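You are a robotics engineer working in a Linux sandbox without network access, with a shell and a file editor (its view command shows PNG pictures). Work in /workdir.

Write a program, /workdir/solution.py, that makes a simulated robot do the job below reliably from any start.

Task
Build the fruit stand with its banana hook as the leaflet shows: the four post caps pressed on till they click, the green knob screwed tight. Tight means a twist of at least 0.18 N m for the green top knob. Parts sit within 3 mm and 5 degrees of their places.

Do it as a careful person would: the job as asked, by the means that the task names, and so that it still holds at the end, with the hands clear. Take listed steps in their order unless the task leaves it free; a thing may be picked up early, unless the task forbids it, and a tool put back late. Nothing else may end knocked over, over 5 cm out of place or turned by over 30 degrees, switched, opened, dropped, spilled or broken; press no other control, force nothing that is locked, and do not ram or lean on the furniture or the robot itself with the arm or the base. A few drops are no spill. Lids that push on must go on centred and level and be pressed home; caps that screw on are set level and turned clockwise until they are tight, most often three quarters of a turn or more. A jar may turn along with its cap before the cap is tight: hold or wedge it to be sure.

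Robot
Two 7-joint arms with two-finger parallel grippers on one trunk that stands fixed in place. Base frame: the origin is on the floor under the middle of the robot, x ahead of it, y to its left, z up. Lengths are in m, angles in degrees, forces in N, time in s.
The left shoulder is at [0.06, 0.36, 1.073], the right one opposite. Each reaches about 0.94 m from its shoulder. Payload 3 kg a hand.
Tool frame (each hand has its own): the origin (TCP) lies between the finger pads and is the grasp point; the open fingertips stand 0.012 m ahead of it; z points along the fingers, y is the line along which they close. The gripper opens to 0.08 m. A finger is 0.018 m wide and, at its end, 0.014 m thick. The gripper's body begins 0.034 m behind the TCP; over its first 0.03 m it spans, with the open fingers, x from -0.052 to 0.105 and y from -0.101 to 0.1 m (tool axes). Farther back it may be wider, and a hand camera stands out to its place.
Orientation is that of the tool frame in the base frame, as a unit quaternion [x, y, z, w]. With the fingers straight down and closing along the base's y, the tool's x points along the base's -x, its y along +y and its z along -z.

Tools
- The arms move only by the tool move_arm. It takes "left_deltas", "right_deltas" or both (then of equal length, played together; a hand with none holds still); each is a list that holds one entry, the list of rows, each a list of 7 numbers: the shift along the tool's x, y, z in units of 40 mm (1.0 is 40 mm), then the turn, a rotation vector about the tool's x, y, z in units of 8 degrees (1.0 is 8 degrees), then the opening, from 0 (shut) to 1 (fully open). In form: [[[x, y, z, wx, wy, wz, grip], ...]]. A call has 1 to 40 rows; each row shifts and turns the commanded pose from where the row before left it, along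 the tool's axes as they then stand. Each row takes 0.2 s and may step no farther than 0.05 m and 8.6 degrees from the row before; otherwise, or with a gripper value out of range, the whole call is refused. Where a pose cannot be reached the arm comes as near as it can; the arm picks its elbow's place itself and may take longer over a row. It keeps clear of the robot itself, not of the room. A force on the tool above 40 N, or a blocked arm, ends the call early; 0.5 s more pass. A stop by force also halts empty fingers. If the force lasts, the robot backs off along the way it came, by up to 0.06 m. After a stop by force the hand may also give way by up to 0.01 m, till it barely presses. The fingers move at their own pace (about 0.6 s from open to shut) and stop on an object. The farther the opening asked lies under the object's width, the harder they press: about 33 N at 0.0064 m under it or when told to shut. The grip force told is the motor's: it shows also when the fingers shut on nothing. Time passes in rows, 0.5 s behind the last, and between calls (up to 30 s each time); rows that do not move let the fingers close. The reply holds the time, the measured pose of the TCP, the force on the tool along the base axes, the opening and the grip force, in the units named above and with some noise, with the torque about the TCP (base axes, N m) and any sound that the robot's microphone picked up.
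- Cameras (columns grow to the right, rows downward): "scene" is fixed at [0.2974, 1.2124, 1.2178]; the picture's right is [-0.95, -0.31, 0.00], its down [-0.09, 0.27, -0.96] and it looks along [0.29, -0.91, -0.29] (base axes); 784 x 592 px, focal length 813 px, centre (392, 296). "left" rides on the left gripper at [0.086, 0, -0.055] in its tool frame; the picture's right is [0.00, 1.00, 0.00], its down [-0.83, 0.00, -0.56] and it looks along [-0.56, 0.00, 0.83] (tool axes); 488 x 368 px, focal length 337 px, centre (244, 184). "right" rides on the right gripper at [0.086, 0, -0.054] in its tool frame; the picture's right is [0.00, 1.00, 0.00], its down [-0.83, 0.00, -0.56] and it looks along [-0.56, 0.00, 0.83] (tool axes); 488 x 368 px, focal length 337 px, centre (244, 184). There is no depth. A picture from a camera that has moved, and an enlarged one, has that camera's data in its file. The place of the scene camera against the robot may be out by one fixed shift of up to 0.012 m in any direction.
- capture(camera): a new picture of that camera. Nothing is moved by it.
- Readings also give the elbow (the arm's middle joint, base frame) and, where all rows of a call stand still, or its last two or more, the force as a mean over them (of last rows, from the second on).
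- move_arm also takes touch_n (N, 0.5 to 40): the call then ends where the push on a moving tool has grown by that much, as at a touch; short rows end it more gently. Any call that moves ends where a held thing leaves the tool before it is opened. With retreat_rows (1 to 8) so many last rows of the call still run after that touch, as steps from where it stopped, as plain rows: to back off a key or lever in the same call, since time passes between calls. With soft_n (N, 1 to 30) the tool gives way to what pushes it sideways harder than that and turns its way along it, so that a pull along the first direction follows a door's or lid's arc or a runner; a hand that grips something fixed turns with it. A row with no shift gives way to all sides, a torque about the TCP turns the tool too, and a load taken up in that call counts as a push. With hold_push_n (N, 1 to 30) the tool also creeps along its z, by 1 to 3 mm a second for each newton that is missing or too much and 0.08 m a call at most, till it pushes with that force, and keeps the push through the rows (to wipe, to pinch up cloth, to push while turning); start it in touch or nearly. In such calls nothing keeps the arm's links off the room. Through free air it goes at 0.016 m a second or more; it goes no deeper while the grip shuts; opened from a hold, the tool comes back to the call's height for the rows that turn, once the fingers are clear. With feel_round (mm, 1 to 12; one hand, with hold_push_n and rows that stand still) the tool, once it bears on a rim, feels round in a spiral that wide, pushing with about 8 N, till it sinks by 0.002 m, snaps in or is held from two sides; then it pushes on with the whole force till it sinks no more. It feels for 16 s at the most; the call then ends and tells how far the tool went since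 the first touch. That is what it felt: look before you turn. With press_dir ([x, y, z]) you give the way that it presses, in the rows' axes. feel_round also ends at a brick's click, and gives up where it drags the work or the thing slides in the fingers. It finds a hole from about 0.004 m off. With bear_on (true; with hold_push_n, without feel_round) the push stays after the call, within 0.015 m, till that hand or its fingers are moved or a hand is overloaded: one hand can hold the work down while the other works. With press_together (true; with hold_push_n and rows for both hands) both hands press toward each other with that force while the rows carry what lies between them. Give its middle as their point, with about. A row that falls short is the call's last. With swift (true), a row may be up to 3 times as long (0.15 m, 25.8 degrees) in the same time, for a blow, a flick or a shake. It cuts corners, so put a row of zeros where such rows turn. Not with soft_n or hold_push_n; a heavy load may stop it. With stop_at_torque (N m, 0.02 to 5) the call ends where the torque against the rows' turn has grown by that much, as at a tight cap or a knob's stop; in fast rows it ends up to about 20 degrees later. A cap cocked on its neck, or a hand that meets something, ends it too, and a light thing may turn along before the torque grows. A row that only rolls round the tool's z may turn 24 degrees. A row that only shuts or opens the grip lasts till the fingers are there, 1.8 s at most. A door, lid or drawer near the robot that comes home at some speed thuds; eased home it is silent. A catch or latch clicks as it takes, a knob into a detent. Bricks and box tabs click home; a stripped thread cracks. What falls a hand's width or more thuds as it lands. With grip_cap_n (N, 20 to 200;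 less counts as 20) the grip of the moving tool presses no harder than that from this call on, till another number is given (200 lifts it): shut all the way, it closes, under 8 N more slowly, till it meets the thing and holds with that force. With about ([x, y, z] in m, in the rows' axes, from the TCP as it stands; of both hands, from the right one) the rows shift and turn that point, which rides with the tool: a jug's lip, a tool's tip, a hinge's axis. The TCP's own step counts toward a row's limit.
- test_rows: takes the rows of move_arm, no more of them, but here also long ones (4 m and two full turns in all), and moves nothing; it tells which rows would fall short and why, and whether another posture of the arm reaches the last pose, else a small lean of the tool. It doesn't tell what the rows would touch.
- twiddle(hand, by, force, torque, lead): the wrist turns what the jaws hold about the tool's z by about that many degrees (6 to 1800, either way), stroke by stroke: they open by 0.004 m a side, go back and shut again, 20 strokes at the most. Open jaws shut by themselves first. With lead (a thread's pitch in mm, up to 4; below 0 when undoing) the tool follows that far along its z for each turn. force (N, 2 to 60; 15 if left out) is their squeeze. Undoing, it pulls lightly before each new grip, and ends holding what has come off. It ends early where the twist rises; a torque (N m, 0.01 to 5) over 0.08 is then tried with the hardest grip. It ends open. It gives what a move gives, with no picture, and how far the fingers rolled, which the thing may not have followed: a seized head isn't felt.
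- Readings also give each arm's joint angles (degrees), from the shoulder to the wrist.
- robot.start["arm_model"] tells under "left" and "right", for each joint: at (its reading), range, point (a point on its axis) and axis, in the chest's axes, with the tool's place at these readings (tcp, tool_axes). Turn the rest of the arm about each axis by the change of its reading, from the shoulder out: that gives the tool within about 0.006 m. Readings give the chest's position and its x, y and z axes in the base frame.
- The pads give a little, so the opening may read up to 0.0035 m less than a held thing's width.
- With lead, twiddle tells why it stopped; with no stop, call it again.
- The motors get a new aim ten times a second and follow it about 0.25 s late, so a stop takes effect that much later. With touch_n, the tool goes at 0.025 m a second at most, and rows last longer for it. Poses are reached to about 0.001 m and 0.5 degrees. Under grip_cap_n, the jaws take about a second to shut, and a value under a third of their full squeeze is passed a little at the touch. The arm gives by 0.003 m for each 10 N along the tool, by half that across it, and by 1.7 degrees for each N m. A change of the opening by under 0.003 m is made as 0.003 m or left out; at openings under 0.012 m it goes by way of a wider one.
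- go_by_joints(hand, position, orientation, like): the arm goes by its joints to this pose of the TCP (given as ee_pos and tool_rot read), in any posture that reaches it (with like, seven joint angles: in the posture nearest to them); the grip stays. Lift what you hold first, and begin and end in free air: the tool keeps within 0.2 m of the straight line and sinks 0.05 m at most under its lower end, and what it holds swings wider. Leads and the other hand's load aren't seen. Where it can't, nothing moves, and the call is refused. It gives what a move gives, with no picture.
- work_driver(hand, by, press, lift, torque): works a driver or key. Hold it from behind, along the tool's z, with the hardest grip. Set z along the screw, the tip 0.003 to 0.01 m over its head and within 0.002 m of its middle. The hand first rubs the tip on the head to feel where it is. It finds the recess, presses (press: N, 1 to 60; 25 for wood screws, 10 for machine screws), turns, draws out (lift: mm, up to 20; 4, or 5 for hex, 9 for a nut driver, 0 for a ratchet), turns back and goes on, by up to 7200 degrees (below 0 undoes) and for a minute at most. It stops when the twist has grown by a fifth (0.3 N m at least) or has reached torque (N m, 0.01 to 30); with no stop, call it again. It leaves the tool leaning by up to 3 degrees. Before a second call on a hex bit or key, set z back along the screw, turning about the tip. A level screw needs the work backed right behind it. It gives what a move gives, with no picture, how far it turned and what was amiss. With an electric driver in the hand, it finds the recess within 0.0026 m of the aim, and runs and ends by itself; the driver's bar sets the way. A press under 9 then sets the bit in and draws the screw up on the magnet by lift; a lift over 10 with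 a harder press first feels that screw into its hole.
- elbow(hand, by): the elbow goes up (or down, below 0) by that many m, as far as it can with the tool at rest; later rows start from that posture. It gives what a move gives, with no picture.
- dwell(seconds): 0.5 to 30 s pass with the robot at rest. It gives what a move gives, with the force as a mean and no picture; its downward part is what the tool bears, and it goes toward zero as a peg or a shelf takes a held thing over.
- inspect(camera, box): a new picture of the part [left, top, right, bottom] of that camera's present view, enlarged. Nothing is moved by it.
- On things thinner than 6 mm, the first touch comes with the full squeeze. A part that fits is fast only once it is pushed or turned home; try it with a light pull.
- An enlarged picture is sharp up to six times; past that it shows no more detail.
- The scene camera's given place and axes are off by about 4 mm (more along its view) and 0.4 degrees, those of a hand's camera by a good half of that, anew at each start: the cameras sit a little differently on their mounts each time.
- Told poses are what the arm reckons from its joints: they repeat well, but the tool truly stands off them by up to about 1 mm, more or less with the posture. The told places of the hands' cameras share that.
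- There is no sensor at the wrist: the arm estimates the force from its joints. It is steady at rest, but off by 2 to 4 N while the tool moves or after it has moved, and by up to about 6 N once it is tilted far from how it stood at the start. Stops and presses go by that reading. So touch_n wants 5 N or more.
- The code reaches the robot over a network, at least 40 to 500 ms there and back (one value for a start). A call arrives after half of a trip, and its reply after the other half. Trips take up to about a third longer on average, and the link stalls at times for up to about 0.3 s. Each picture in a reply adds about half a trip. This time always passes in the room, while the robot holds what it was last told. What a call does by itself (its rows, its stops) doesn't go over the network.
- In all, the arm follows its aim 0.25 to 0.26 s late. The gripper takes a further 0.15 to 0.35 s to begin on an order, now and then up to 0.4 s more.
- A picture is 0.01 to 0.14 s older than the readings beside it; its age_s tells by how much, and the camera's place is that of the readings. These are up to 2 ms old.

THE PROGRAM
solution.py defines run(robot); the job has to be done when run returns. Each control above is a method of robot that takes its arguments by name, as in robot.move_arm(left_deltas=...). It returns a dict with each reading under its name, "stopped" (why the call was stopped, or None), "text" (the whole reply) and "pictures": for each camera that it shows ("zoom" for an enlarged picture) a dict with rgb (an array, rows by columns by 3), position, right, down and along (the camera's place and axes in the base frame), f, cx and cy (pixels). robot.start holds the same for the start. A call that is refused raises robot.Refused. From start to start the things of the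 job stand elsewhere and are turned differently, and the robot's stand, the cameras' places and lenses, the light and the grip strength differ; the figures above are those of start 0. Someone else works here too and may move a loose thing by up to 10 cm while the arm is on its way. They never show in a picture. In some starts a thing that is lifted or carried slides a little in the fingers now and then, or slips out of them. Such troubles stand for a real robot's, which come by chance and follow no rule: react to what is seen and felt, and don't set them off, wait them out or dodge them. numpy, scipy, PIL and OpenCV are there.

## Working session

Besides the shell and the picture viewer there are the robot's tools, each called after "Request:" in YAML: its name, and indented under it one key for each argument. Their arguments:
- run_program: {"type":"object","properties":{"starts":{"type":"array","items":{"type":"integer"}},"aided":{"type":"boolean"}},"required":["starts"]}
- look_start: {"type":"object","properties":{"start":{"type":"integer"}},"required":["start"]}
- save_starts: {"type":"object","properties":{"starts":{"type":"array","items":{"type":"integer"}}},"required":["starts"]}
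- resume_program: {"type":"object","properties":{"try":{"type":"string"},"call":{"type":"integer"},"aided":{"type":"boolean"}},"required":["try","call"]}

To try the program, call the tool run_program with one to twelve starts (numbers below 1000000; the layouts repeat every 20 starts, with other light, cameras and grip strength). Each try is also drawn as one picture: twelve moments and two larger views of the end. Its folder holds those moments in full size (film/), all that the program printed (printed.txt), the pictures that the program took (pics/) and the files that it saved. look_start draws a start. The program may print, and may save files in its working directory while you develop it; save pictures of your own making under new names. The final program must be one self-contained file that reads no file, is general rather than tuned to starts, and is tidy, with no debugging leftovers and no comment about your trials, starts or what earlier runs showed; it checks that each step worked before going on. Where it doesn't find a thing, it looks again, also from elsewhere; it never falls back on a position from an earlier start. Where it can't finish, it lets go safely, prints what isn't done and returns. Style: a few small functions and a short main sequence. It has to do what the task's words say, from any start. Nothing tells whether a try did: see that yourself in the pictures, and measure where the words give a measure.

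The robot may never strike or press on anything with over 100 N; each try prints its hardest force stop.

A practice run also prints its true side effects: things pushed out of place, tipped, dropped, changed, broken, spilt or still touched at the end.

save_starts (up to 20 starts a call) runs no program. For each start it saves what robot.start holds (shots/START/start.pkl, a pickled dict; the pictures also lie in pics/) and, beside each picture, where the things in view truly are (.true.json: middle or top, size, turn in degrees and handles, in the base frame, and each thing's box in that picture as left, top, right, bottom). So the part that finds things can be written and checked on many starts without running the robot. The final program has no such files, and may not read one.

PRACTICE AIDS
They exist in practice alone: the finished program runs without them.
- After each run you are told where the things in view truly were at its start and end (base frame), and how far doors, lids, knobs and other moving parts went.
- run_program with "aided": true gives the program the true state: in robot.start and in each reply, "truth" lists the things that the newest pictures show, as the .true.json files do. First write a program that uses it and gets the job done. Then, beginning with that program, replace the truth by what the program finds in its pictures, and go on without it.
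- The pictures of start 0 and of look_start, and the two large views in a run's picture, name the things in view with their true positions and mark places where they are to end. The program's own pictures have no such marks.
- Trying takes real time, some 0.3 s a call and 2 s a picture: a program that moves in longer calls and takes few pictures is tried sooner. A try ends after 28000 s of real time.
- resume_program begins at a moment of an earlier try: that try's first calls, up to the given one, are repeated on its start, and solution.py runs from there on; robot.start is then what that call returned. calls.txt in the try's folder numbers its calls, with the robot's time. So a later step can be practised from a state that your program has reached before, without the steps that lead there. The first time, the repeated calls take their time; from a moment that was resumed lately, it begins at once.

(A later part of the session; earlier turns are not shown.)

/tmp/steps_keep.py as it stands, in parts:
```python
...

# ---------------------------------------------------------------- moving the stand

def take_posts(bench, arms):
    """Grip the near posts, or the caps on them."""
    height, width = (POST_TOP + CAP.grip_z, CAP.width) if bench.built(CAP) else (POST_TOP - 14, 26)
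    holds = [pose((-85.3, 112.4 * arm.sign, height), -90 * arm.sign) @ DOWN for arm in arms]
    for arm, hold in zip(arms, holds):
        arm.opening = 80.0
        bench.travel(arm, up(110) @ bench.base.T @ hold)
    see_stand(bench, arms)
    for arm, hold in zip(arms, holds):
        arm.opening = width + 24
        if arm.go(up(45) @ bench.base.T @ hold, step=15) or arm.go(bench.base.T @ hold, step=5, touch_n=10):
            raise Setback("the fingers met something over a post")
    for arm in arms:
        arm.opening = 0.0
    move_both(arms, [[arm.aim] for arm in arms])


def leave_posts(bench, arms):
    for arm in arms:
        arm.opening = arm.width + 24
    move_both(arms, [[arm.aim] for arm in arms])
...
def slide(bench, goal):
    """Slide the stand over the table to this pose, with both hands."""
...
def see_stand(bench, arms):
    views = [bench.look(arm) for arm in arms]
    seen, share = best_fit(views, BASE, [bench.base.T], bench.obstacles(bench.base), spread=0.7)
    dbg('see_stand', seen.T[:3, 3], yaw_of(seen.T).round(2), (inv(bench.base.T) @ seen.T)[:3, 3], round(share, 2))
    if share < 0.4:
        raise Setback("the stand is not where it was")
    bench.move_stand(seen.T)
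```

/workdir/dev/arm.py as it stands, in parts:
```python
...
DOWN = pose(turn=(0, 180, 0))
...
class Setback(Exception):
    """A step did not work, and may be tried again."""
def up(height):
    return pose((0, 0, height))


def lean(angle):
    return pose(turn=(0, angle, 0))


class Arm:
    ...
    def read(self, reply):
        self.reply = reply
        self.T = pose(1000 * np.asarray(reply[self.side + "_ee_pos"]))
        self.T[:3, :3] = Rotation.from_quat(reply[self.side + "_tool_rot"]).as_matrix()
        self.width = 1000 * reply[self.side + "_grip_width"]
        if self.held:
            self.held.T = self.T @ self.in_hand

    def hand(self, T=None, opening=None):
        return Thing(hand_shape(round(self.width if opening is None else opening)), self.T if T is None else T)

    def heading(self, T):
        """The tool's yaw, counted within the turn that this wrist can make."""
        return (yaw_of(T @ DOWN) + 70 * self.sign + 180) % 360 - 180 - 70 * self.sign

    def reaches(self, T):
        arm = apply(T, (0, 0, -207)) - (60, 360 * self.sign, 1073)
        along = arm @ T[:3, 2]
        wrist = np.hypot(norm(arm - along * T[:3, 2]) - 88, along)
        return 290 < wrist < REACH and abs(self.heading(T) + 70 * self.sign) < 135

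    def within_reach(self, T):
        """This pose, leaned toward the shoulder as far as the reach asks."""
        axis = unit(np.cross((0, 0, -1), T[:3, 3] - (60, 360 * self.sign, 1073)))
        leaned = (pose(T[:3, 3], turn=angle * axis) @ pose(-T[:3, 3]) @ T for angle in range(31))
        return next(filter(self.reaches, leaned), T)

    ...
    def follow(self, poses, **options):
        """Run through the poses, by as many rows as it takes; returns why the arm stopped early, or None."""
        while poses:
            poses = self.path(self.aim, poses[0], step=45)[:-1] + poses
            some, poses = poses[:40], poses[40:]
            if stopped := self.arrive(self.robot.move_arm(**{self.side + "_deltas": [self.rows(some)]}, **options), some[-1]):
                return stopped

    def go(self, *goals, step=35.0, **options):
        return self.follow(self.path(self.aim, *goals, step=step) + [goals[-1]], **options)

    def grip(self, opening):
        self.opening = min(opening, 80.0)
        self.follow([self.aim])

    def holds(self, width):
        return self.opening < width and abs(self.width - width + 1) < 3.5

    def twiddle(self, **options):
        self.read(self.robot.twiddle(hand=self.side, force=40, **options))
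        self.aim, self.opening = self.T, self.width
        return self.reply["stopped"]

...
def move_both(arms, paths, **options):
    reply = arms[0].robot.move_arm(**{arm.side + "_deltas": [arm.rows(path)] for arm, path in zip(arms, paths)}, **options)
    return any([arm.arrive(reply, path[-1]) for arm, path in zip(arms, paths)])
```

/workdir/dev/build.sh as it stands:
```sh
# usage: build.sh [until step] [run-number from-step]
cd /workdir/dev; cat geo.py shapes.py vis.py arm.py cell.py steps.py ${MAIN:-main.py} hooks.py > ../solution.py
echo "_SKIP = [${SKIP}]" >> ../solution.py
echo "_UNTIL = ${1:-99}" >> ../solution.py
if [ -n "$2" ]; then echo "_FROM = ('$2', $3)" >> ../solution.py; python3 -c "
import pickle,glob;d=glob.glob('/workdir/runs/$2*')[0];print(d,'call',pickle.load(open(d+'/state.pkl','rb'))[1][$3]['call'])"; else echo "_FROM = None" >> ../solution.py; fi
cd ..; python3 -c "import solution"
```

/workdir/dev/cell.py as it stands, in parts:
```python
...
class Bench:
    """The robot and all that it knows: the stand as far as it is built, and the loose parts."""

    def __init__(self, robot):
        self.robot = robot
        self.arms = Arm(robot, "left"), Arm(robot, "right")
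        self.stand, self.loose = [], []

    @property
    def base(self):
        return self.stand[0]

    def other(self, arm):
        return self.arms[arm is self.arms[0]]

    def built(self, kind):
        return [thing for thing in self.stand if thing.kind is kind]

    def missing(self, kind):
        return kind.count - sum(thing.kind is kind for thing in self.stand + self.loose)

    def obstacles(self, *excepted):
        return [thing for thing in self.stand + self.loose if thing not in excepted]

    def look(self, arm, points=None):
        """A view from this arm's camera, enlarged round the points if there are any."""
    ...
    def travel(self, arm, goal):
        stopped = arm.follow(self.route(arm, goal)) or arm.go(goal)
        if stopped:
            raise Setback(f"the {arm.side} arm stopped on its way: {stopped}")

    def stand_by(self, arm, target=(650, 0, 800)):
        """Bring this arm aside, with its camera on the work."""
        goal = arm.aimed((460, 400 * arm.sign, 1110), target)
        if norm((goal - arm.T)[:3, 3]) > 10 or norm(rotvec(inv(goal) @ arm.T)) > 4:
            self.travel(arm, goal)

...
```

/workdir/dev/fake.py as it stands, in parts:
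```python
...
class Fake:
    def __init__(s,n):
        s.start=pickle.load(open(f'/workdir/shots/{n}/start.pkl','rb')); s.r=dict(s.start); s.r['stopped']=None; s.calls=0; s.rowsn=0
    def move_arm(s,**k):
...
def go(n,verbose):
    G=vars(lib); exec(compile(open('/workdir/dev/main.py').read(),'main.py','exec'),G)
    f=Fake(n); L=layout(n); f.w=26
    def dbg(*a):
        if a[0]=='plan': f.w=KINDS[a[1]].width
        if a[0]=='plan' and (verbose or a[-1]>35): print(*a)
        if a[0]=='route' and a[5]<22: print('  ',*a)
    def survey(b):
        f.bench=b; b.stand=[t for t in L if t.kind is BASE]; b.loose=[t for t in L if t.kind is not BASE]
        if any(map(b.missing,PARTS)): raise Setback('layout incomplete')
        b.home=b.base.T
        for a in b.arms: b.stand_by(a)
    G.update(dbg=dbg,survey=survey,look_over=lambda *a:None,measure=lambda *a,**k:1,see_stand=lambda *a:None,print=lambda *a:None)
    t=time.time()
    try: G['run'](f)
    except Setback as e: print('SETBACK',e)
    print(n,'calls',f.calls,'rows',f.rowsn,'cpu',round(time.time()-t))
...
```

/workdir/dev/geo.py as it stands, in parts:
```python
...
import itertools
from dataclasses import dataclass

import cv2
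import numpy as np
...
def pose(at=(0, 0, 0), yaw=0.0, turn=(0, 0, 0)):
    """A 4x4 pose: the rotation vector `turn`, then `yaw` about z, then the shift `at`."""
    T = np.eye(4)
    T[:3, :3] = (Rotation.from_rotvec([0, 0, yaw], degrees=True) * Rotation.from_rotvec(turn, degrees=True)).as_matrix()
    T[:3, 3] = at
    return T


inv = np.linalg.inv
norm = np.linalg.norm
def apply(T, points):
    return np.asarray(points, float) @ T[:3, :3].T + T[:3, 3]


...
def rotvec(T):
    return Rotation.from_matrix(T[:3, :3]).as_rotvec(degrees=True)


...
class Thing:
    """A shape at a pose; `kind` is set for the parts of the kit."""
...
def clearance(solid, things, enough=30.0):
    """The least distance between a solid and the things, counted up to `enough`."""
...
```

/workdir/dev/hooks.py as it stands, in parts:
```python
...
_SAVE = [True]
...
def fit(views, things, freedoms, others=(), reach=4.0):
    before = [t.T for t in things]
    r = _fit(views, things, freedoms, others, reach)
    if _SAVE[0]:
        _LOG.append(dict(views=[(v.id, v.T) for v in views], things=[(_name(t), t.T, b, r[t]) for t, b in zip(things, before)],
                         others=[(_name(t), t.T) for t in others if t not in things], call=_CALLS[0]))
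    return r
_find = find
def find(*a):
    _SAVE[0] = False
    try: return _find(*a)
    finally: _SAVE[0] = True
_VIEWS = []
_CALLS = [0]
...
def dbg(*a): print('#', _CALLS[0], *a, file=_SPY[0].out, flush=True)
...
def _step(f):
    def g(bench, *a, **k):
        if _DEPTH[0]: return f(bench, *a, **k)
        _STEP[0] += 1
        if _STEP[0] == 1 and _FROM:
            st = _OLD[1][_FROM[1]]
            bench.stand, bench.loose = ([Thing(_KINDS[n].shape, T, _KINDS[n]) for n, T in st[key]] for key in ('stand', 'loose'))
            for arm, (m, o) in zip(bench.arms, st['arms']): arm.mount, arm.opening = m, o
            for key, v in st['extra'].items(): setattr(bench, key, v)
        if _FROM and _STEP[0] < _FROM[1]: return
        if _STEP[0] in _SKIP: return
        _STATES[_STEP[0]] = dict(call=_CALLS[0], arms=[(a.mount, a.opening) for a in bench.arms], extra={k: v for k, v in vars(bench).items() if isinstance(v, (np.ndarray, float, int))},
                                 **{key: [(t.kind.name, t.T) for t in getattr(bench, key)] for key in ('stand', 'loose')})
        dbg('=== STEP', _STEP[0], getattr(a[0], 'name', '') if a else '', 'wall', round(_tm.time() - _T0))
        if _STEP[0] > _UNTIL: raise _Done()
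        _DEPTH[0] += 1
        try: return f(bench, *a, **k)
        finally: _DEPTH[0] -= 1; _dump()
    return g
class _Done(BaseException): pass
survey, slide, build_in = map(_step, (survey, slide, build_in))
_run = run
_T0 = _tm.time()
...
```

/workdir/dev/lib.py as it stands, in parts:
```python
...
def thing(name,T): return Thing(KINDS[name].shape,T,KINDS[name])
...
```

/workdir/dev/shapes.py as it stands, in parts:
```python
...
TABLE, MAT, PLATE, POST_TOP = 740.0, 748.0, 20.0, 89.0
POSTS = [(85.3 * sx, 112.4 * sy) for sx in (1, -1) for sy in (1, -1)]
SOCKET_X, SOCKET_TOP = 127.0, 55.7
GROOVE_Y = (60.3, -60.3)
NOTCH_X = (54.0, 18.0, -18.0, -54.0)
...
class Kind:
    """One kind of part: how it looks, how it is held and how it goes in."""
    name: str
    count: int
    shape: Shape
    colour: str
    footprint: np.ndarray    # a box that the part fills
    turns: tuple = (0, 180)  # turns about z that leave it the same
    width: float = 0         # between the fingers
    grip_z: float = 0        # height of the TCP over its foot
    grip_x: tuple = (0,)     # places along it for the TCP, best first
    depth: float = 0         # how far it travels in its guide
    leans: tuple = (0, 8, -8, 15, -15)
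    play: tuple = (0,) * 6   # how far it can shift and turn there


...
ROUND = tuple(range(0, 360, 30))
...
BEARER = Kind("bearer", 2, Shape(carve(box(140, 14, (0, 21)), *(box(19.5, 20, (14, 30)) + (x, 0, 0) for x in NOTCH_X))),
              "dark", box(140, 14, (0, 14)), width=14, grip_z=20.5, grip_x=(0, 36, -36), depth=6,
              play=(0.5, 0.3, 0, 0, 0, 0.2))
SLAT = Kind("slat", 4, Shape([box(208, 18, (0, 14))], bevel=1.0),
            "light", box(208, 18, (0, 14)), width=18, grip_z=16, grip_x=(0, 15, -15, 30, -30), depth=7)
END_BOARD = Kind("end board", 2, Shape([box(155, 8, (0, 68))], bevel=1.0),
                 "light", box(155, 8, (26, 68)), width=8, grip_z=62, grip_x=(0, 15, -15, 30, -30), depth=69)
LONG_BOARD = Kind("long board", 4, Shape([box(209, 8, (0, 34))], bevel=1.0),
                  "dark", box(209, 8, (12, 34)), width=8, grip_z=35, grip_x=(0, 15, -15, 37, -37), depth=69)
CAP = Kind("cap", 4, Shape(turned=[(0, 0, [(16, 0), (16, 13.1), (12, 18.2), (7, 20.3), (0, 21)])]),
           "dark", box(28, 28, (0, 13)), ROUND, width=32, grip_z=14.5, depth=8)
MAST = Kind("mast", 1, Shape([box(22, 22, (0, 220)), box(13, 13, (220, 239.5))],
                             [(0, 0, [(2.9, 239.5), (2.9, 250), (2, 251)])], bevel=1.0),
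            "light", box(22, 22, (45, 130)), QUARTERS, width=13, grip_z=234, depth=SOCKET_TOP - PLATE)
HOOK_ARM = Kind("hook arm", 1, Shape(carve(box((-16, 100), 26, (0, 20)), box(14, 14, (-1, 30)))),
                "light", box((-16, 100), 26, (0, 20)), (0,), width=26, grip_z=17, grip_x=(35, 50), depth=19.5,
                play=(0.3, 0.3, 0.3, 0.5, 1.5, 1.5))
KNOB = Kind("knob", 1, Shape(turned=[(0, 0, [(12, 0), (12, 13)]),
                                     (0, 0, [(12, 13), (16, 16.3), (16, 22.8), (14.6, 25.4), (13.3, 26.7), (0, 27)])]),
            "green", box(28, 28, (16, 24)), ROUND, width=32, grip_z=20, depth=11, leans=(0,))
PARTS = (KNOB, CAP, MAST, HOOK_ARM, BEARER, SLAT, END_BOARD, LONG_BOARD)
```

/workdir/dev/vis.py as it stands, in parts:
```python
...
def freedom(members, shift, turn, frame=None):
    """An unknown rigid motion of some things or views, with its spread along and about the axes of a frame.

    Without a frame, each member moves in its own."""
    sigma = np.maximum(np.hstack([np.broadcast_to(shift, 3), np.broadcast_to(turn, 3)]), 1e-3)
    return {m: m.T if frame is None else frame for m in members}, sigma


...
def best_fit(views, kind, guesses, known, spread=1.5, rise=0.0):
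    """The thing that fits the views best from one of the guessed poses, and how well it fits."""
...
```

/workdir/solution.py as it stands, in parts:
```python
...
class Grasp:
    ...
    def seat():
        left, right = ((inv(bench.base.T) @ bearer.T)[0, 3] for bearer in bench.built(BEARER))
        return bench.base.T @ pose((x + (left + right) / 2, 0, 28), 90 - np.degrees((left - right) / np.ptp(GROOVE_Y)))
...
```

View /workdir/pics/m.png

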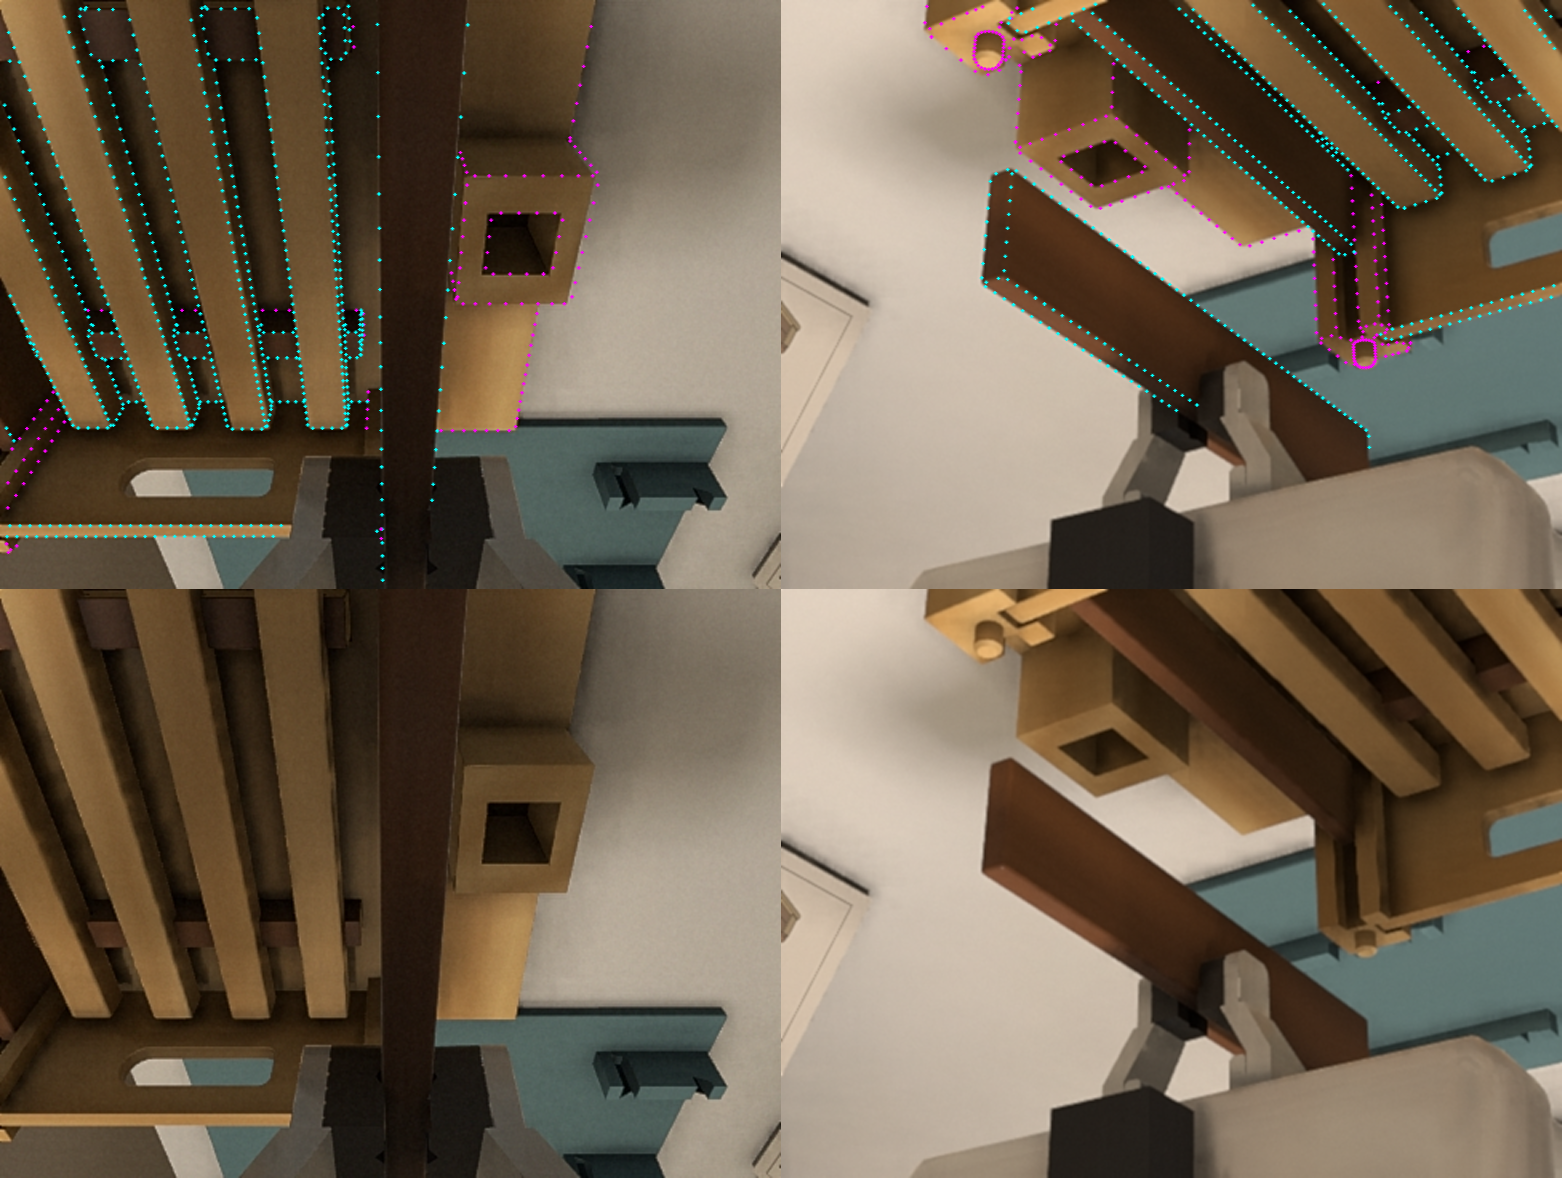

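```bash
cd /workdir
cat > dev/steps.py <<'E'


# ---------------------------------------------------------------- taking a part

CANTS = [pose(turn=(angle, 0, 0)) for angle in sorted(range(-12, 13), key=abs)]


@dataclass
class Seat:
    """Where a part belongs, how far it travels in its guide to get there, and what fastens it."""
    kind: Kind
    pose: Callable
    depth: float
    fasten: Callable


@dataclass
class Grasp:
    arm: Arm
    part: Thing
    turn: np.ndarray    # the turn of the part's frame that suits its seat
    hold: np.ndarray    # the tool in that frame
    cant: np.ndarray    # a small sideways lean while taking it, for reach


def drawback(arm, T, opening, things, lift):
    """What speaks against working with the tool at this pose."""
    if not (arm.reaches(T) and arm.reaches(up(lift) @ T)):
        return 200.0
    room = clearance(arm.hand(T, opening), things, 12)
    return (12 - room) ** 2 / 8 + 50 * (room < 0.5) + ((arm.heading(T) + 70 * arm.sign) / 80) ** 2


def holds_on(kind):
    """Poses of the tool on an upright part, each with a cost, the best first."""
    choices = itertools.product(enumerate(kind.grip_x), enumerate(kind.grip_z), {180, *kind.turns}, kind.leans)
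    return sorted(((i + 3 * k + abs(angle) / 4 + 10 * (yaw not in kind.turns), pose((x, 0, z + abs(angle) / 8), yaw) @ DOWN @ lean(angle))
                   for (i, x), (k, z), yaw, angle in choices), key=lambda pair: pair[0])


def plan_grasp(bench, seat):
    """The arm, the loose part and the grasp that leave most room, both where it lies and in its seat."""
    kind = seat.kind
    parts = [part for part in bench.loose if part.kind is kind]
    best, least = None, 200.0
    for arm, (cost, hold) in itertools.product(bench.arms, holds_on(kind)):
        if cost < least:
            cost += drawback(arm, seat.pose() @ hold, kind.width + 5, bench.obstacles(*parts), seat.depth + 4)
        for part, turn in itertools.product(parts, kind.turns):
            if cost < least:
                T = part.T @ pose(yaw=turn) @ hold
                cant = next((C for C in CANTS if arm.reaches(T @ C) and arm.reaches(up(45) @ T @ C)), CANTS[0])
                total = cost + 4 * norm(rotvec(cant)) + norm(part.T[:2, 3] - (0, 300 * arm.sign)) / 100
                if total < least:
                    total += drawback(arm, T @ cant, kind.width + 8, bench.obstacles(part), 45)
                if total < least:
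                    best, least = Grasp(arm, part, pose(yaw=turn), hold, cant), total
    if not best:
        raise Setback(f"no {kind.name} is to be had")
    dbg('plan', kind.name, best.arm.side, best.part.T[:3, 3], 'hold', best.hold[:3, 3], rotvec(best.hold @ DOWN), 'cant', rotvec(best.cant), 'heads', best.arm.heading(best.part.T @ best.turn @ best.hold).round(), best.arm.heading(seat.pose() @ best.hold).round(), 'cost', round(least, 1))
    return best


def look_over(bench, arm, part):
    """Measure a loose part again from close above it."""
    views = [bench.look(arm)]
    seen, share = best_fit(views, part.kind, [part.T], bench.obstacles(part), spread=0.5)
    dbg('look_over', part.kind.name, (inv(part.T) @ seen.T)[:3, 3], rotvec(inv(part.T) @ seen.T), round(share, 2))
    if share < 0.45:
        raise Setback(f"the {part.kind.name} is not where it was")
    return seen.T


def check_hold(arm, kind):
    if not arm.holds(kind.width):
        raise Setback(f"the {kind.name} is not in the {arm.side} hand")


def take(bench, grasp, seat):
    arm, part = grasp.arm, grasp.part
    part.T = part.T @ grasp.turn
    bench.stand_by(bench.other(arm), seat.pose()[:3, 3])
    arm.opening = 80.0
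    bench.travel(arm, arm.within_reach(up(100) @ part.T @ grasp.hold @ grasp.cant))
    part.T = look_over(bench, arm, part)
    goal = part.T @ grasp.hold @ grasp.cant
    arm.go(up(40) @ goal, step=15, touch_n=10)
    look_over(bench, arm, part)
    arm.grip(part.kind.width + 2 * np.clip(clearance(arm.hand(goal, part.kind.width), bench.obstacles(part)) - 3, 4, 10))
    if arm.go(goal, step=5, touch_n=10):
        raise Setback(f"the fingers met something over the {part.kind.name}")
    arm.grip(0)
    check_hold(arm, part.kind)
    arm.held, arm.in_hand = part, inv(grasp.hold)
    arm.go(up(45) @ arm.aim, step=8)
    check_hold(arm, part.kind)


# ---------------------------------------------------------------- putting it in

def offsets(shape, A, B):
    """How far the shape's corners at pose A stand off those at pose B: sideways, and in height."""
    apart = apply(A, shape.corners) - apply(B, shape.corners)
    return norm(apart[:, :2], axis=1).max(), abs(apart[:, 2]).max()


def find_in_hand(bench, arm, views):
    """Catch up with a part that has slid or turned between the fingers."""
    part, tries = arm.held, []
    for sink, angle in itertools.product((0, 7), (0, 4, -4, 8, -8, 13, -13)):
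        guess = Thing(part.shape, arm.T @ pose((0, 0, sink)) @ lean(angle) @ arm.in_hand, part.kind)
        for reach in (6, 3):
            share = fit(views, [guess], [freedom([guess], (4, 1, 4), (0, 3, 0.2), arm.T)], bench.obstacles(part), reach)[guess]
        tries.append((share + 0.1 * (offsets(part.shape, guess.T, part.T)[1] < 2), guess.T))
        if tries[0][0] > 0.9:
            break
    share, T = max(tries, key=lambda pair: pair[0])
    dbg('in_hand', len(tries), (inv(part.T) @ T)[:3, 3], rotvec(inv(part.T) @ T), round(tries[0][0], 2), round(share, 2)) if len(tries) > 1 else 0
    part.T = arm.T @ pose((0, (arm.in_hand - inv(arm.T) @ T)[1, 3], 0)) @ inv(arm.T) @ T


def measure(bench, arm, part, reach):
    """Fit the part and the stand to what both hands see; returns how well the part fits."""
    around = apply(part.T, part.shape.corners)
    around = np.vstack([around + (25, 25, 10), around - (25, 25, 30)])
    views = [bench.look(arm), bench.look(bench.other(arm), around)]
    before = part.T, bench.base.T  # dbg(
    if arm.held:
        find_in_hand(bench, arm, views)
    stand = [thing for thing in bench.stand if thing is not part]
    upper = [thing for thing in {*stand, part} if thing.kind in (MAST, HOOK_ARM, KNOB) and thing is not arm.held]
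    socket = bench.base.T @ pose((SOCKET_X, 0, (PLATE + SOCKET_TOP) / 2))
    for reach in (10,) * bool(upper and not arm.held) + (reach, 2):
        if arm.held:
            own = freedom([part], (2, 0.1, 2), (0.5 * (part.kind is MAST), 1.0 * (part.kind.turns != ROUND), 0.2), arm.T)
        else:
            own = freedom([part], min(reach, 3), (0, 1, 1))
        freedoms = [own, freedom(stand, (reach / 2, reach / 2, 0), (0, 0, reach / 4), bench.base.T),
                    freedom(views[:1], 0.7, 0.1), freedom(views[1:], 1.0, 0.15), freedom(upper, 0.3, (1.5, 1.5, 0.15), socket),
                    *(freedom([thing], thing.kind.play[:3], thing.kind.play[3:]) for thing in stand if any(thing.kind.play))]
        shares = fit(views, [part, *stand], freedoms, bench.loose, reach)
    dbg('measure', part.kind.name, 'part', (inv(before[0]) @ part.T)[:3, 3], rotvec(inv(before[0]) @ part.T), 'base', (inv(before[1]) @ bench.base.T)[:3, 3], rotvec(inv(before[1]) @ bench.base.T)[2:], 'share', round(shares[part], 2), round(shares[bench.base], 2), 'cam', (inv(arm.T) @ views[0].T - arm.mount)[:3, 3])
    for m in bench.built(MAST): dbg('   mast', (inv(bench.base.T) @ m.T)[:3, 3], rotvec(inv(bench.base.T) @ m.T), round(shares[m], 2))
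    if shares[bench.base] < 0.25:
        raise Setback("the stand is not where it was")
    if arm.held:
        arm.in_hand = inv(arm.T) @ part.T
        arm.mount = pose((0, 0.7 * (inv(arm.T) @ views[0].T - arm.mount)[1, 3], 0)) @ arm.mount
    return shares[part]


def over(arm, seat, height):
    """The tool's pose that puts the held part at this height over its seat."""
    return up(height) @ seat.pose() @ inv(arm.in_hand)


def above(part, seat):
    return (part.T - seat.pose())[2, 3]


def line_up(bench, arm, seat):
    """Bring the held part straight over its guide, by sight."""
    part = arm.held
    for _ in range(4):
        arm.go(over(arm, seat, seat.depth + 4), step=4)
        check_hold(arm, part.kind)
        measure(bench, arm, part, 2.5)
        dbg('  lined', (inv(seat.pose()) @ part.T)[:3, 3], rotvec(inv(seat.pose()) @ part.T), 'aim', round(offsets(part.shape, arm.aim @ arm.in_hand, seat.pose())[0], 2))
        if offsets(part.shape, arm.aim @ arm.in_hand, seat.pose())[0] < 0.8:
            return


def set_in(bench, arm, seat):
    """Lower the held part into its guide till it rests; after a miss, circle a little on the way in."""
    part, entry = arm.held, max(seat.depth - 6, -0.5)
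    for circle in (0, 0.8, 1.3):
        line_up(bench, arm, seat)
        heights = np.linspace(seat.depth + 2, entry, 17 if circle else 6)
        way = [pose((circle * np.cos(k), circle * np.sin(k), 0)) @ over(arm, seat, z) for k, z in enumerate(heights)]
        arm.follow(way + [over(arm, seat, entry)], touch_n=10)
        measure(bench, arm, part, 2.5)
        dbg('entered', part.kind.name, offsets(part.shape, part.T, up(entry) @ seat.pose()), arm.reply['stopped'])
        if offsets(part.shape, part.T, up(entry) @ seat.pose())[1] < 3:
            arm.go(over(arm, seat, -1), step=4, touch_n=10)
            dbg('set_in', part.kind.name, 'above', round(above(part, seat), 2), arm.reply['stopped'])
            if above(part, seat) < 2:
                return
        arm.go(up(seat.depth + 9 - above(part, seat)) @ arm.aim, step=5)
    raise Setback(f"the {part.kind.name} does not go in")


def press_on(bench, arm, seat):
    """Set the held cap on its peg and press it till it clicks."""
    part = arm.held
    for _ in range(3):
        line_up(bench, arm, seat)
        arm.go(over(arm, seat, -1), step=1, touch_n=14)
        dbg('press_on touch', round(above(part, seat), 2), arm.reply['stopped'])
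        for _ in range(5):
            if arm.clicked or above(part, seat) > 3:
                break
            arm.go(up(-2) @ arm.aim, step=1)
            dbg('press_on more', round(above(part, seat), 2), arm.reply[arm.side + '_wrist_force'], arm.clicked)
        if arm.clicked:
            arm.go(over(arm, seat, -1), step=2)
            return
        arm.go(over(arm, seat, seat.depth + 4), step=5)
    raise Setback(f"the {part.kind.name} does not click on")


def screw_on(bench, arm, seat):
    """Set the held knob on the stud and turn it till it is down and tight."""
    part = arm.held
    line_up(bench, arm, seat)
    arm.go(over(arm, seat, 0), step=1, touch_n=6)
    dbg('screw_on touch', round(above(part, seat), 2), arm.reply['stopped'])
    if above(part, seat) > seat.depth - 2:
        raise Setback("the knob does not go over the stud")
    for torque in (0.3, 0.3, 0.3, 0.3, 0.3, 0.24):
        stopped = arm.twiddle(by=1080, torque=torque, lead=1.0)
        dbg('twiddle', round(above(part, seat), 2), arm.reply['fingers rolled'], arm.reply['strokes'], stopped, arm.reply.get('heard'))
        if stopped and "torque asked" in stopped and above(part, seat) < 3:
            return
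    raise Setback("the knob does not come tight")


def let_go(bench, arm):
    part, arm.held = arm.held, None
    arm.grip(part.kind.width + 2 * np.clip(clearance(arm.hand(), bench.obstacles(part)) - 2, 2.5, 8))
    arm.go(up(35) @ arm.aim, step=8)
    arm.opening = 80.0
    arm.go(arm.within_reach(up(60) @ arm.aim))


def recover(bench):
    """Bring empty hands clear and look at everything anew."""
    for arm in bench.arms:
        if arm.held and not arm.holds(arm.held.kind.width):
            arm.held = None
        if not arm.held and arm.opening < 80:
            arm.grip(max(arm.width + 6, arm.opening))
            arm.go(arm.within_reach(up(50) @ arm.aim), step=10)
            arm.opening = 80.0
    if not any(arm.held for arm in bench.arms):
        bench.survey()


def insist(step):
    """Make a step try again after a setback."""
    def tries(bench, *args):
        for left in reversed(range(3)):
            try:
                return step(bench, *args)
            except Setback as setback:
                dbg('SETBACK', setback)
                if not left:
                    raise
                print(f"{str(setback)[:90]}: trying again")
                recover(bench)
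    return tries


@insist
def build_in(bench, seat):
    if not any(arm.held for arm in bench.arms):
        take(bench, plan_grasp(bench, seat), seat)
    arm = next(arm for arm in bench.arms if arm.held)
    part = arm.held
    bench.travel(arm, arm.within_reach(over(arm, seat, seat.depth + 25)))
    check_hold(arm, part.kind)
    measure(bench, arm, part, 4)
    seat.fasten(bench, arm, seat)
    let_go(bench, arm)
    measure(bench, arm, part, 3)
    dbg('placed', part.kind.name, (inv(seat.pose()) @ part.T)[:3, 3], rotvec(inv(seat.pose()) @ part.T))
    part.T = seat.pose()
    bench.loose.remove(part)
    bench.stand.append(part)


E
python3 - <<'E'
old=open('/tmp/steps_keep.py').read()
tail=old[old.index("# ---------------------------------------------------------------- moving the stand"):]
tail=tail.replace('''    move_both(arms, [[arm.aim] for arm in arms])


def leave_posts''','''    move_both(arms, [[arm.aim] for arm in arms])
    if not all(arm.holds(width) for arm in arms):
        raise Setback("the posts are not in the hands")


def leave_posts''').replace("CAP.grip_z,","CAP.grip_z[0],").replace("share < 0.4:","share < 0.3:")
open('dev/steps.py','a').write(tail)
s=open('dev/shapes.py').read()
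s=s.replace("    grip_z: float = 0        # height of the TCP over its foot\n","    grip_z: tuple = (0,)     # heights of the TCP over its foot, best first\n")
s=s.replace("    depth: float = 0         # how far it travels in its guide\n","")
s=s.replace("grip_z=20.5, grip_x=(0, 36, -36), depth=6,","grip_z=(20,), grip_x=(0, 36, -36),")
s=s.replace("grip_z=16, grip_x=(0, 15, -15, 30, -30), depth=7","grip_z=(14.5,), grip_x=(0, 15, -15, 30, -30)")
s=s.replace("grip_z=62, grip_x=(0, 15, -15, 30, -30), depth=69","grip_z=(60,), grip_x=(0, 15, -15, 30, -30)")
s=s.replace("grip_z=35, grip_x=(0, 15, -15, 37, -37), depth=69","grip_z=(25, 30, 35), grip_x=(0, 15, -15, 37, -37)")
s=s.replace("grip_z=14.5, depth=8","grip_z=(14,)")
s=s.replace("grip_z=234, depth=SOCKET_TOP - PLATE","grip_z=(234,)")
s=s.replace("grip_z=17, grip_x=(35, 50), depth=19.5","grip_z=(15,), grip_x=(35, 50)")
s=s.replace("grip_z=20, depth=11","grip_z=(20,)")
open('dev/shapes.py','w').write(s)
s=open('dev/geo.py').read()
s=s.replace("from dataclasses import dataclass\n","from dataclasses import dataclass\nfrom typing import Callable\n")
open('dev/geo.py','w').write(s)
s=open('dev/arm.py').read()
s=s.replace('''    def holds(self''','''    @property
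    def clicked(self):
        return "snap" in self.reply.get("heard", "")

    def holds(self''')
open('dev/arm.py','w').write(s)
s=open('dev/hooks.py').read()
s=s.replace("getattr(a[0], 'name', '') if a else ''","getattr(getattr(a[0], 'kind', 0), 'name', '') if a else ''")
s=s.replace('''        try: return f(bench, *a, **k)
        finally: _DEPTH''','''        try: return f(bench, *a, **k)
        except Setback as e:
            if any(arm.held for arm in bench.arms) or not a or not isinstance(a[0], Seat) or a[0].kind in (BEARER, MAST, HOOK_ARM): raise
            print('SKIPPED', a[0].kind.name, e); dbg('SKIPPED', e)
            for arm in bench.arms: arm.opening = 80.0; arm.go(arm.within_reach(up(50) @ arm.aim))
        finally: _DEPTH''')
s=s.replace('''_find = find
def find(*a):
    _SAVE[0] = False
    try: return _find(*a)
    finally: _SAVE[0] = True
''','''def _quiet(f):
    def g(*a, **k):
        was, _SAVE[0] = _SAVE[0], False
        try: return f(*a, **k)
        finally: _SAVE[0] = was
    return g
find, find_in_hand = _quiet(find), _quiet(find_in_hand)
''')
open('dev/hooks.py','w').write(s)
E
cat > dev/main.py <<'E'


def on(thing, at, yaw=0):
    """A pose on a thing, which follows the thing."""
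    return lambda: thing.T @ pose(at, yaw)


def in_notches(bench, x):
    """The pose of a slat, which follows both bearers."""
    def place():
        left, right = ((inv(bench.base.T) @ bearer.T)[0, 3] for bearer in bench.built(BEARER))
        return bench.base.T @ pose((x + (left + right) / 2, 0, 28), 90 - np.degrees((left - right) / np.ptp(GROOVE_Y)))
    return place


def run(robot):
    bench = Bench(robot)
    survey(bench)
    base, home = bench.base, bench.base.T
    slide(bench, pose((680, 15, TABLE)))
    for y in GROOVE_Y:
        build_in(bench, Seat(BEARER, on(base, (0, y, 14)), 6, set_in))
    slide(bench, pose((625, 0, TABLE)))
    for x in NOTCH_X:
        build_in(bench, Seat(SLAT, in_notches(bench, x), 7, set_in))
    for y in (112.4, -112.4):
        build_in(bench, Seat(END_BOARD, on(base, (0, y, PLATE)), POST_TOP - PLATE, set_in))
    for z, x in itertools.product((PLATE, PLATE + 34), (85.3, -85.3)):
        build_in(bench, Seat(LONG_BOARD, on(base, (x, 0, z), 90), POST_TOP - z, set_in))
    for x, y in POSTS:
        build_in(bench, Seat(CAP, on(base, (x, y, POST_TOP)), 8, press_on))
    build_in(bench, Seat(MAST, on(base, (SOCKET_X, 0, PLATE)), SOCKET_TOP - PLATE, set_in))
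    mast, = bench.built(MAST)
    build_in(bench, Seat(HOOK_ARM, on(mast, (0, 0, 220), 180), 19.5, set_in))
    build_in(bench, Seat(KNOB, on(mast, (0, 0, 240)), 11, screw_on))
    slide(bench, home)


def survey(bench):
    bench.survey()
E
sh dev/build.sh; cd dev; sed -i 's/look_over=lambda \*a:None/look_over=lambda b,a,p:p.T/' fake.py; python3 fake.py 1 0 2>&1 | sed -e 's/  */ /g' | cut -c1-170
```

```text
plan bearer right [ 714. -161. 748.] hold [ 0. 0. 20.] [ 0. -0. 0.] cant [0. 0. 0.] heads 1.0 0.0 cost 23.1
plan bearer right [ 715. -206. 748.] hold [-36. 0. 20.] [ 0. -0. 0.] cant [0. 0. 0.] heads 1.0 0.0 cost 23.2
 route right [594.7 -97.4 925. ] 90 room 20.69999999999999 18
Traceback (most recent call last):
 File "/workdir/dev/steps.py", line 253, in tries
 return step(bench, *args)
 File "/workdir/dev/steps.py", line 316, in slide
 take_posts(bench, bench.arms)
 ~~~~~~~~~~^^^^^^^^^^^^^^^^^^^
 File "/workdir/dev/steps.py", line 299, in take_posts
 raise Setback("the posts are not in the hands")
lib.Setback: the posts are not in the hands

During handling of the above exception, another exception occurred:

Traceback (most recent call last):
 File "/workdir/dev/fake.py", line 57, in <module>
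 for n in sys.argv[2:]: go(int(n),int(sys.argv[1]))
 ~~^^^^^^^^^^^^^^^^^^^^^^^^^
 File "/workdir/dev/fake.py", line 54, in go
 try: G['run'](f)
 ~~~~~~~~^^^
 File "main.py", line 23, in run
 slide(bench, pose((625, 0, TABLE)))
 ~~~~~^^^^^^^^^^^^^^^^^^^^^^^^^^^^^^
 File "/workdir/dev/steps.py", line 259, in tries
 recover(bench)
 ~~~~~~~^^^^^^^
 File "/workdir/dev/steps.py", line 245, in recover
 bench.survey()
 ~~~~~~~~~~~~^^
 File "/workdir/dev/cell.py", line 102, in survey
 views = self.tour(shift)
 File "/workdir/dev/cell.py", line 84, in tour
 views[arm].append(self.look(arm))
 ~~~~~~~~~^^^^^
 File "/workdir/dev/cell.py", line 38, in look
 picture = self.robot.capture(camera=arm.side)["pictures"][arm.side]
 ^^^^^^^^^^^^^^^^^^
AttributeError: 'Fake' object has no attribute 'capture'
```

```bash
cd /workdir/dev; python3 - <<'E'
s=open('fake.py').read()
s=s.replace("    t=time.time()\n","""    if '_tp' not in G: G['_tp']=G['take_posts']
    def tp(b,arms): f.w=32 if b.built(CAP) else 26; G['_tp'](b,arms)
    G.update(take_posts=tp,press_on=set_in,screw_on=set_in)
    t=time.time()
""")
s=s.replace("s.r['stopped']=None;","s.r['stopped']=None; s.r['text']='';")
open('fake.py','w').write(s)
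E
python3 fake.py 1 0 2>&1 | sed -e 's/  */ /g' | cut -c1-170; python3 fake.py 0 1 2 3 4 5 6 7 2>&1 | sed -e 's/  */ /g' | cut -c1-170 | grep -v 'room [12][0-9]'
```

```text
plan bearer right [ 714. -161. 748.] hold [ 0. 0. 20.] [ 0. -0. 0.] cant [0. 0. 0.] heads 1.0 0.0 cost 23.1
plan bearer right [ 715. -206. 748.] hold [-36. 0. 20.] [ 0. -0. 0.] cant [0. 0. 0.] heads 1.0 0.0 cost 23.2
 route right [594.7 -97.4 925. ] 90 room 20.69999999999999 18
plan slat left [581. 325. 748.] hold [-15. 0. 14.5] [ 0. -0. 180.] cant [0. 0. 0.] heads -90.0 -90.0 cost 10.3
plan slat left [625. 325. 748.] hold [ 0. 0. 14.5] [ 0. -0. 180.] cant [0. 0. 0.] heads -90.0 -90.0 cost 22.2
plan slat left [669. 325. 748.] hold [ 0. 0. 14.5] [ 0. -0. 180.] cant [0. 0. 0.] heads -90.0 -90.0 cost 22.6
plan slat left [713. 325. 748.] hold [ 0. 0. 14.5] [ 0. -0. 180.] cant [0. 0. 0.] heads -90.0 -90.0 cost 37.6
plan end board right [ 836. -228. 748.] hold [ 0. 0. 60.] [ 0. -0. 0.] cant [0. 0. 0.] heads 91.0 0.0 cost 11.6
plan end board right [ 876. -227. 748.] hold [-15. 0. 61.] [ 0. -8. 0.] cant [7. 0. 0.] heads 91.0 0.0 cost 42.5
plan long board left [753. 325. 748.] hold [ 0. 0. 35.] [ 0. -0. 180.] cant [0. 0. 0.] heads -90.0 -90.0 cost 28.9
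plan long board left [791. 325. 748.] hold [ 0. 0. 35.] [ 0. -0. 180.] cant [0. 0. 0.] heads -90.0 -90.0 cost 26.4
plan long board left [829. 325. 748.] hold [ 0. 0. 30.] [ 0. -0. 180.] cant [0. 0. 0.] heads -90.0 -90.0 cost 12.9
plan long board left [867. 325. 748.] hold [ 0. 0. 25.] [ 0. -0. 180.] cant [-4. 0. 0.] heads -90.0 -90.0 cost 24.8
plan cap right [ 703.22 -331.2 748. ] hold [ 0. 0. 15.] [ 6.28 -6.28 89.84] cant [0. 0. 0.] heads 60.0 90.0 cost 18.6
plan cap right [ 704.36 -396.19 748. ] hold [ 0. 0. 14.] [ 0. -0. 90.] cant [0. 0. 0.] heads 60.0 90.0 cost 17.3
plan cap right [ 769.35 -395.05 748. ] hold [ 0. 0. 14.] [ 0. -0. 90.] cant [0. 0. 0.] heads 30.0 90.0 cost 18.2
plan cap right [ 768.21 -330.06 748. ] hold [ 0. 0. 14.] [ 0. -0. 90.] cant [0. 0. 0.] heads 120.0 90.0 cost 18.3
plan mast right [ 860. -377. 748.] hold [ 0. 0. 235.] [ 6.28 -6.28 89.84] cant [0. 0. 0.] heads 1.0 90.0 cost 11.4
plan hook arm right [ 774.99 -259.94 748. ] hold [35. 0. 15.] [ 0. -0. 0.] cant [0. 0. 0.] heads 181.0 180.0 cost 11.6
plan knob right [ 629. -363. 748.] hold [ 0. 0. 20.] [ 0. -0. 0.] cant [0. 0. 0.] heads 61.0 0.0 cost 7.8
 UNREACHED rows 3 right [ 752. -0. 1054.]
0 calls 370 rows 2189 cpu 10
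plan slat left [710. 313. 748.] hold [ 0. 0. 14.5] [ 0. -0. 180.] cant [0. 0. 0.] heads -92.0 -90.0 cost 37.6
 UNREACHED rows 3 right [ 752. 0. 1054.]
1 calls 370 rows 2175 cpu 9
plan slat left [713. 325. 748.] hold [ 0. 0. 14.5] [ 0. -0. 180.] cant [0. 0. 0.] heads -90.0 -90.0 cost 37.6
 UNREACHED rows 3 right [ 752. 0. 1054.]
2 calls 370 rows 2222 cpu 9
plan slat left [713. 325. 748.] hold [ 0. 0. 14.5] [ 0. -0. 180.] cant [0. 0. 0.] heads -90.0 -90.0 cost 37.6
 UNREACHED rows 3 right [ 752. 0. 1054.]
3 calls 370 rows 2210 cpu 9
plan slat left [711. 310. 748.] hold [ 0. 0. 14.5] [ 0. -0. 180.] cant [0. 0. 0.] heads -89.0 -90.0 cost 37.5
 UNREACHED rows 3 right [ 752. 0. 1054.]
4 calls 370 rows 2179 cpu 8
plan slat left [713. 325. 748.] hold [ 0. 0. 14.5] [ 0. -0. 180.] cant [0. 0. 0.] heads -90.0 -90.0 cost 37.6
 UNREACHED rows 3 right [ 752. -0. 1054.]
5 calls 370 rows 2203 cpu 9
plan slat left [711. 310. 748.] hold [ 0. 0. 14.5] [ 0. -0. 180.] cant [0. 0. 0.] heads -88.0 -90.0 cost 37.5
plan end board right [ 877. -238. 748.] hold [ 0. 0. 60.] [ 0. -0. 0.] cant [8. 0. 0.] heads 93.0 0.0 cost 41.6
 UNREACHED rows 3 right [ 752. 0. 1054.]
6 calls 370 rows 2189 cpu 8
plan slat left [713. 315. 748.] hold [ 0. 0. 14.5] [ 0. -0. 180.] cant [0. 0. 0.] heads -92.0 -90.0 cost 37.6
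 UNREACHED rows 3 right [ 752. 0. 1054.]
7 calls 370 rows 2169 cpu 8
```

```bash
cd /workdir; sed -i 's/pose((625, 0, TABLE))/pose((621, 0, TABLE))/' dev/main.py; sh dev/build.sh
```

```text
(no output)
```

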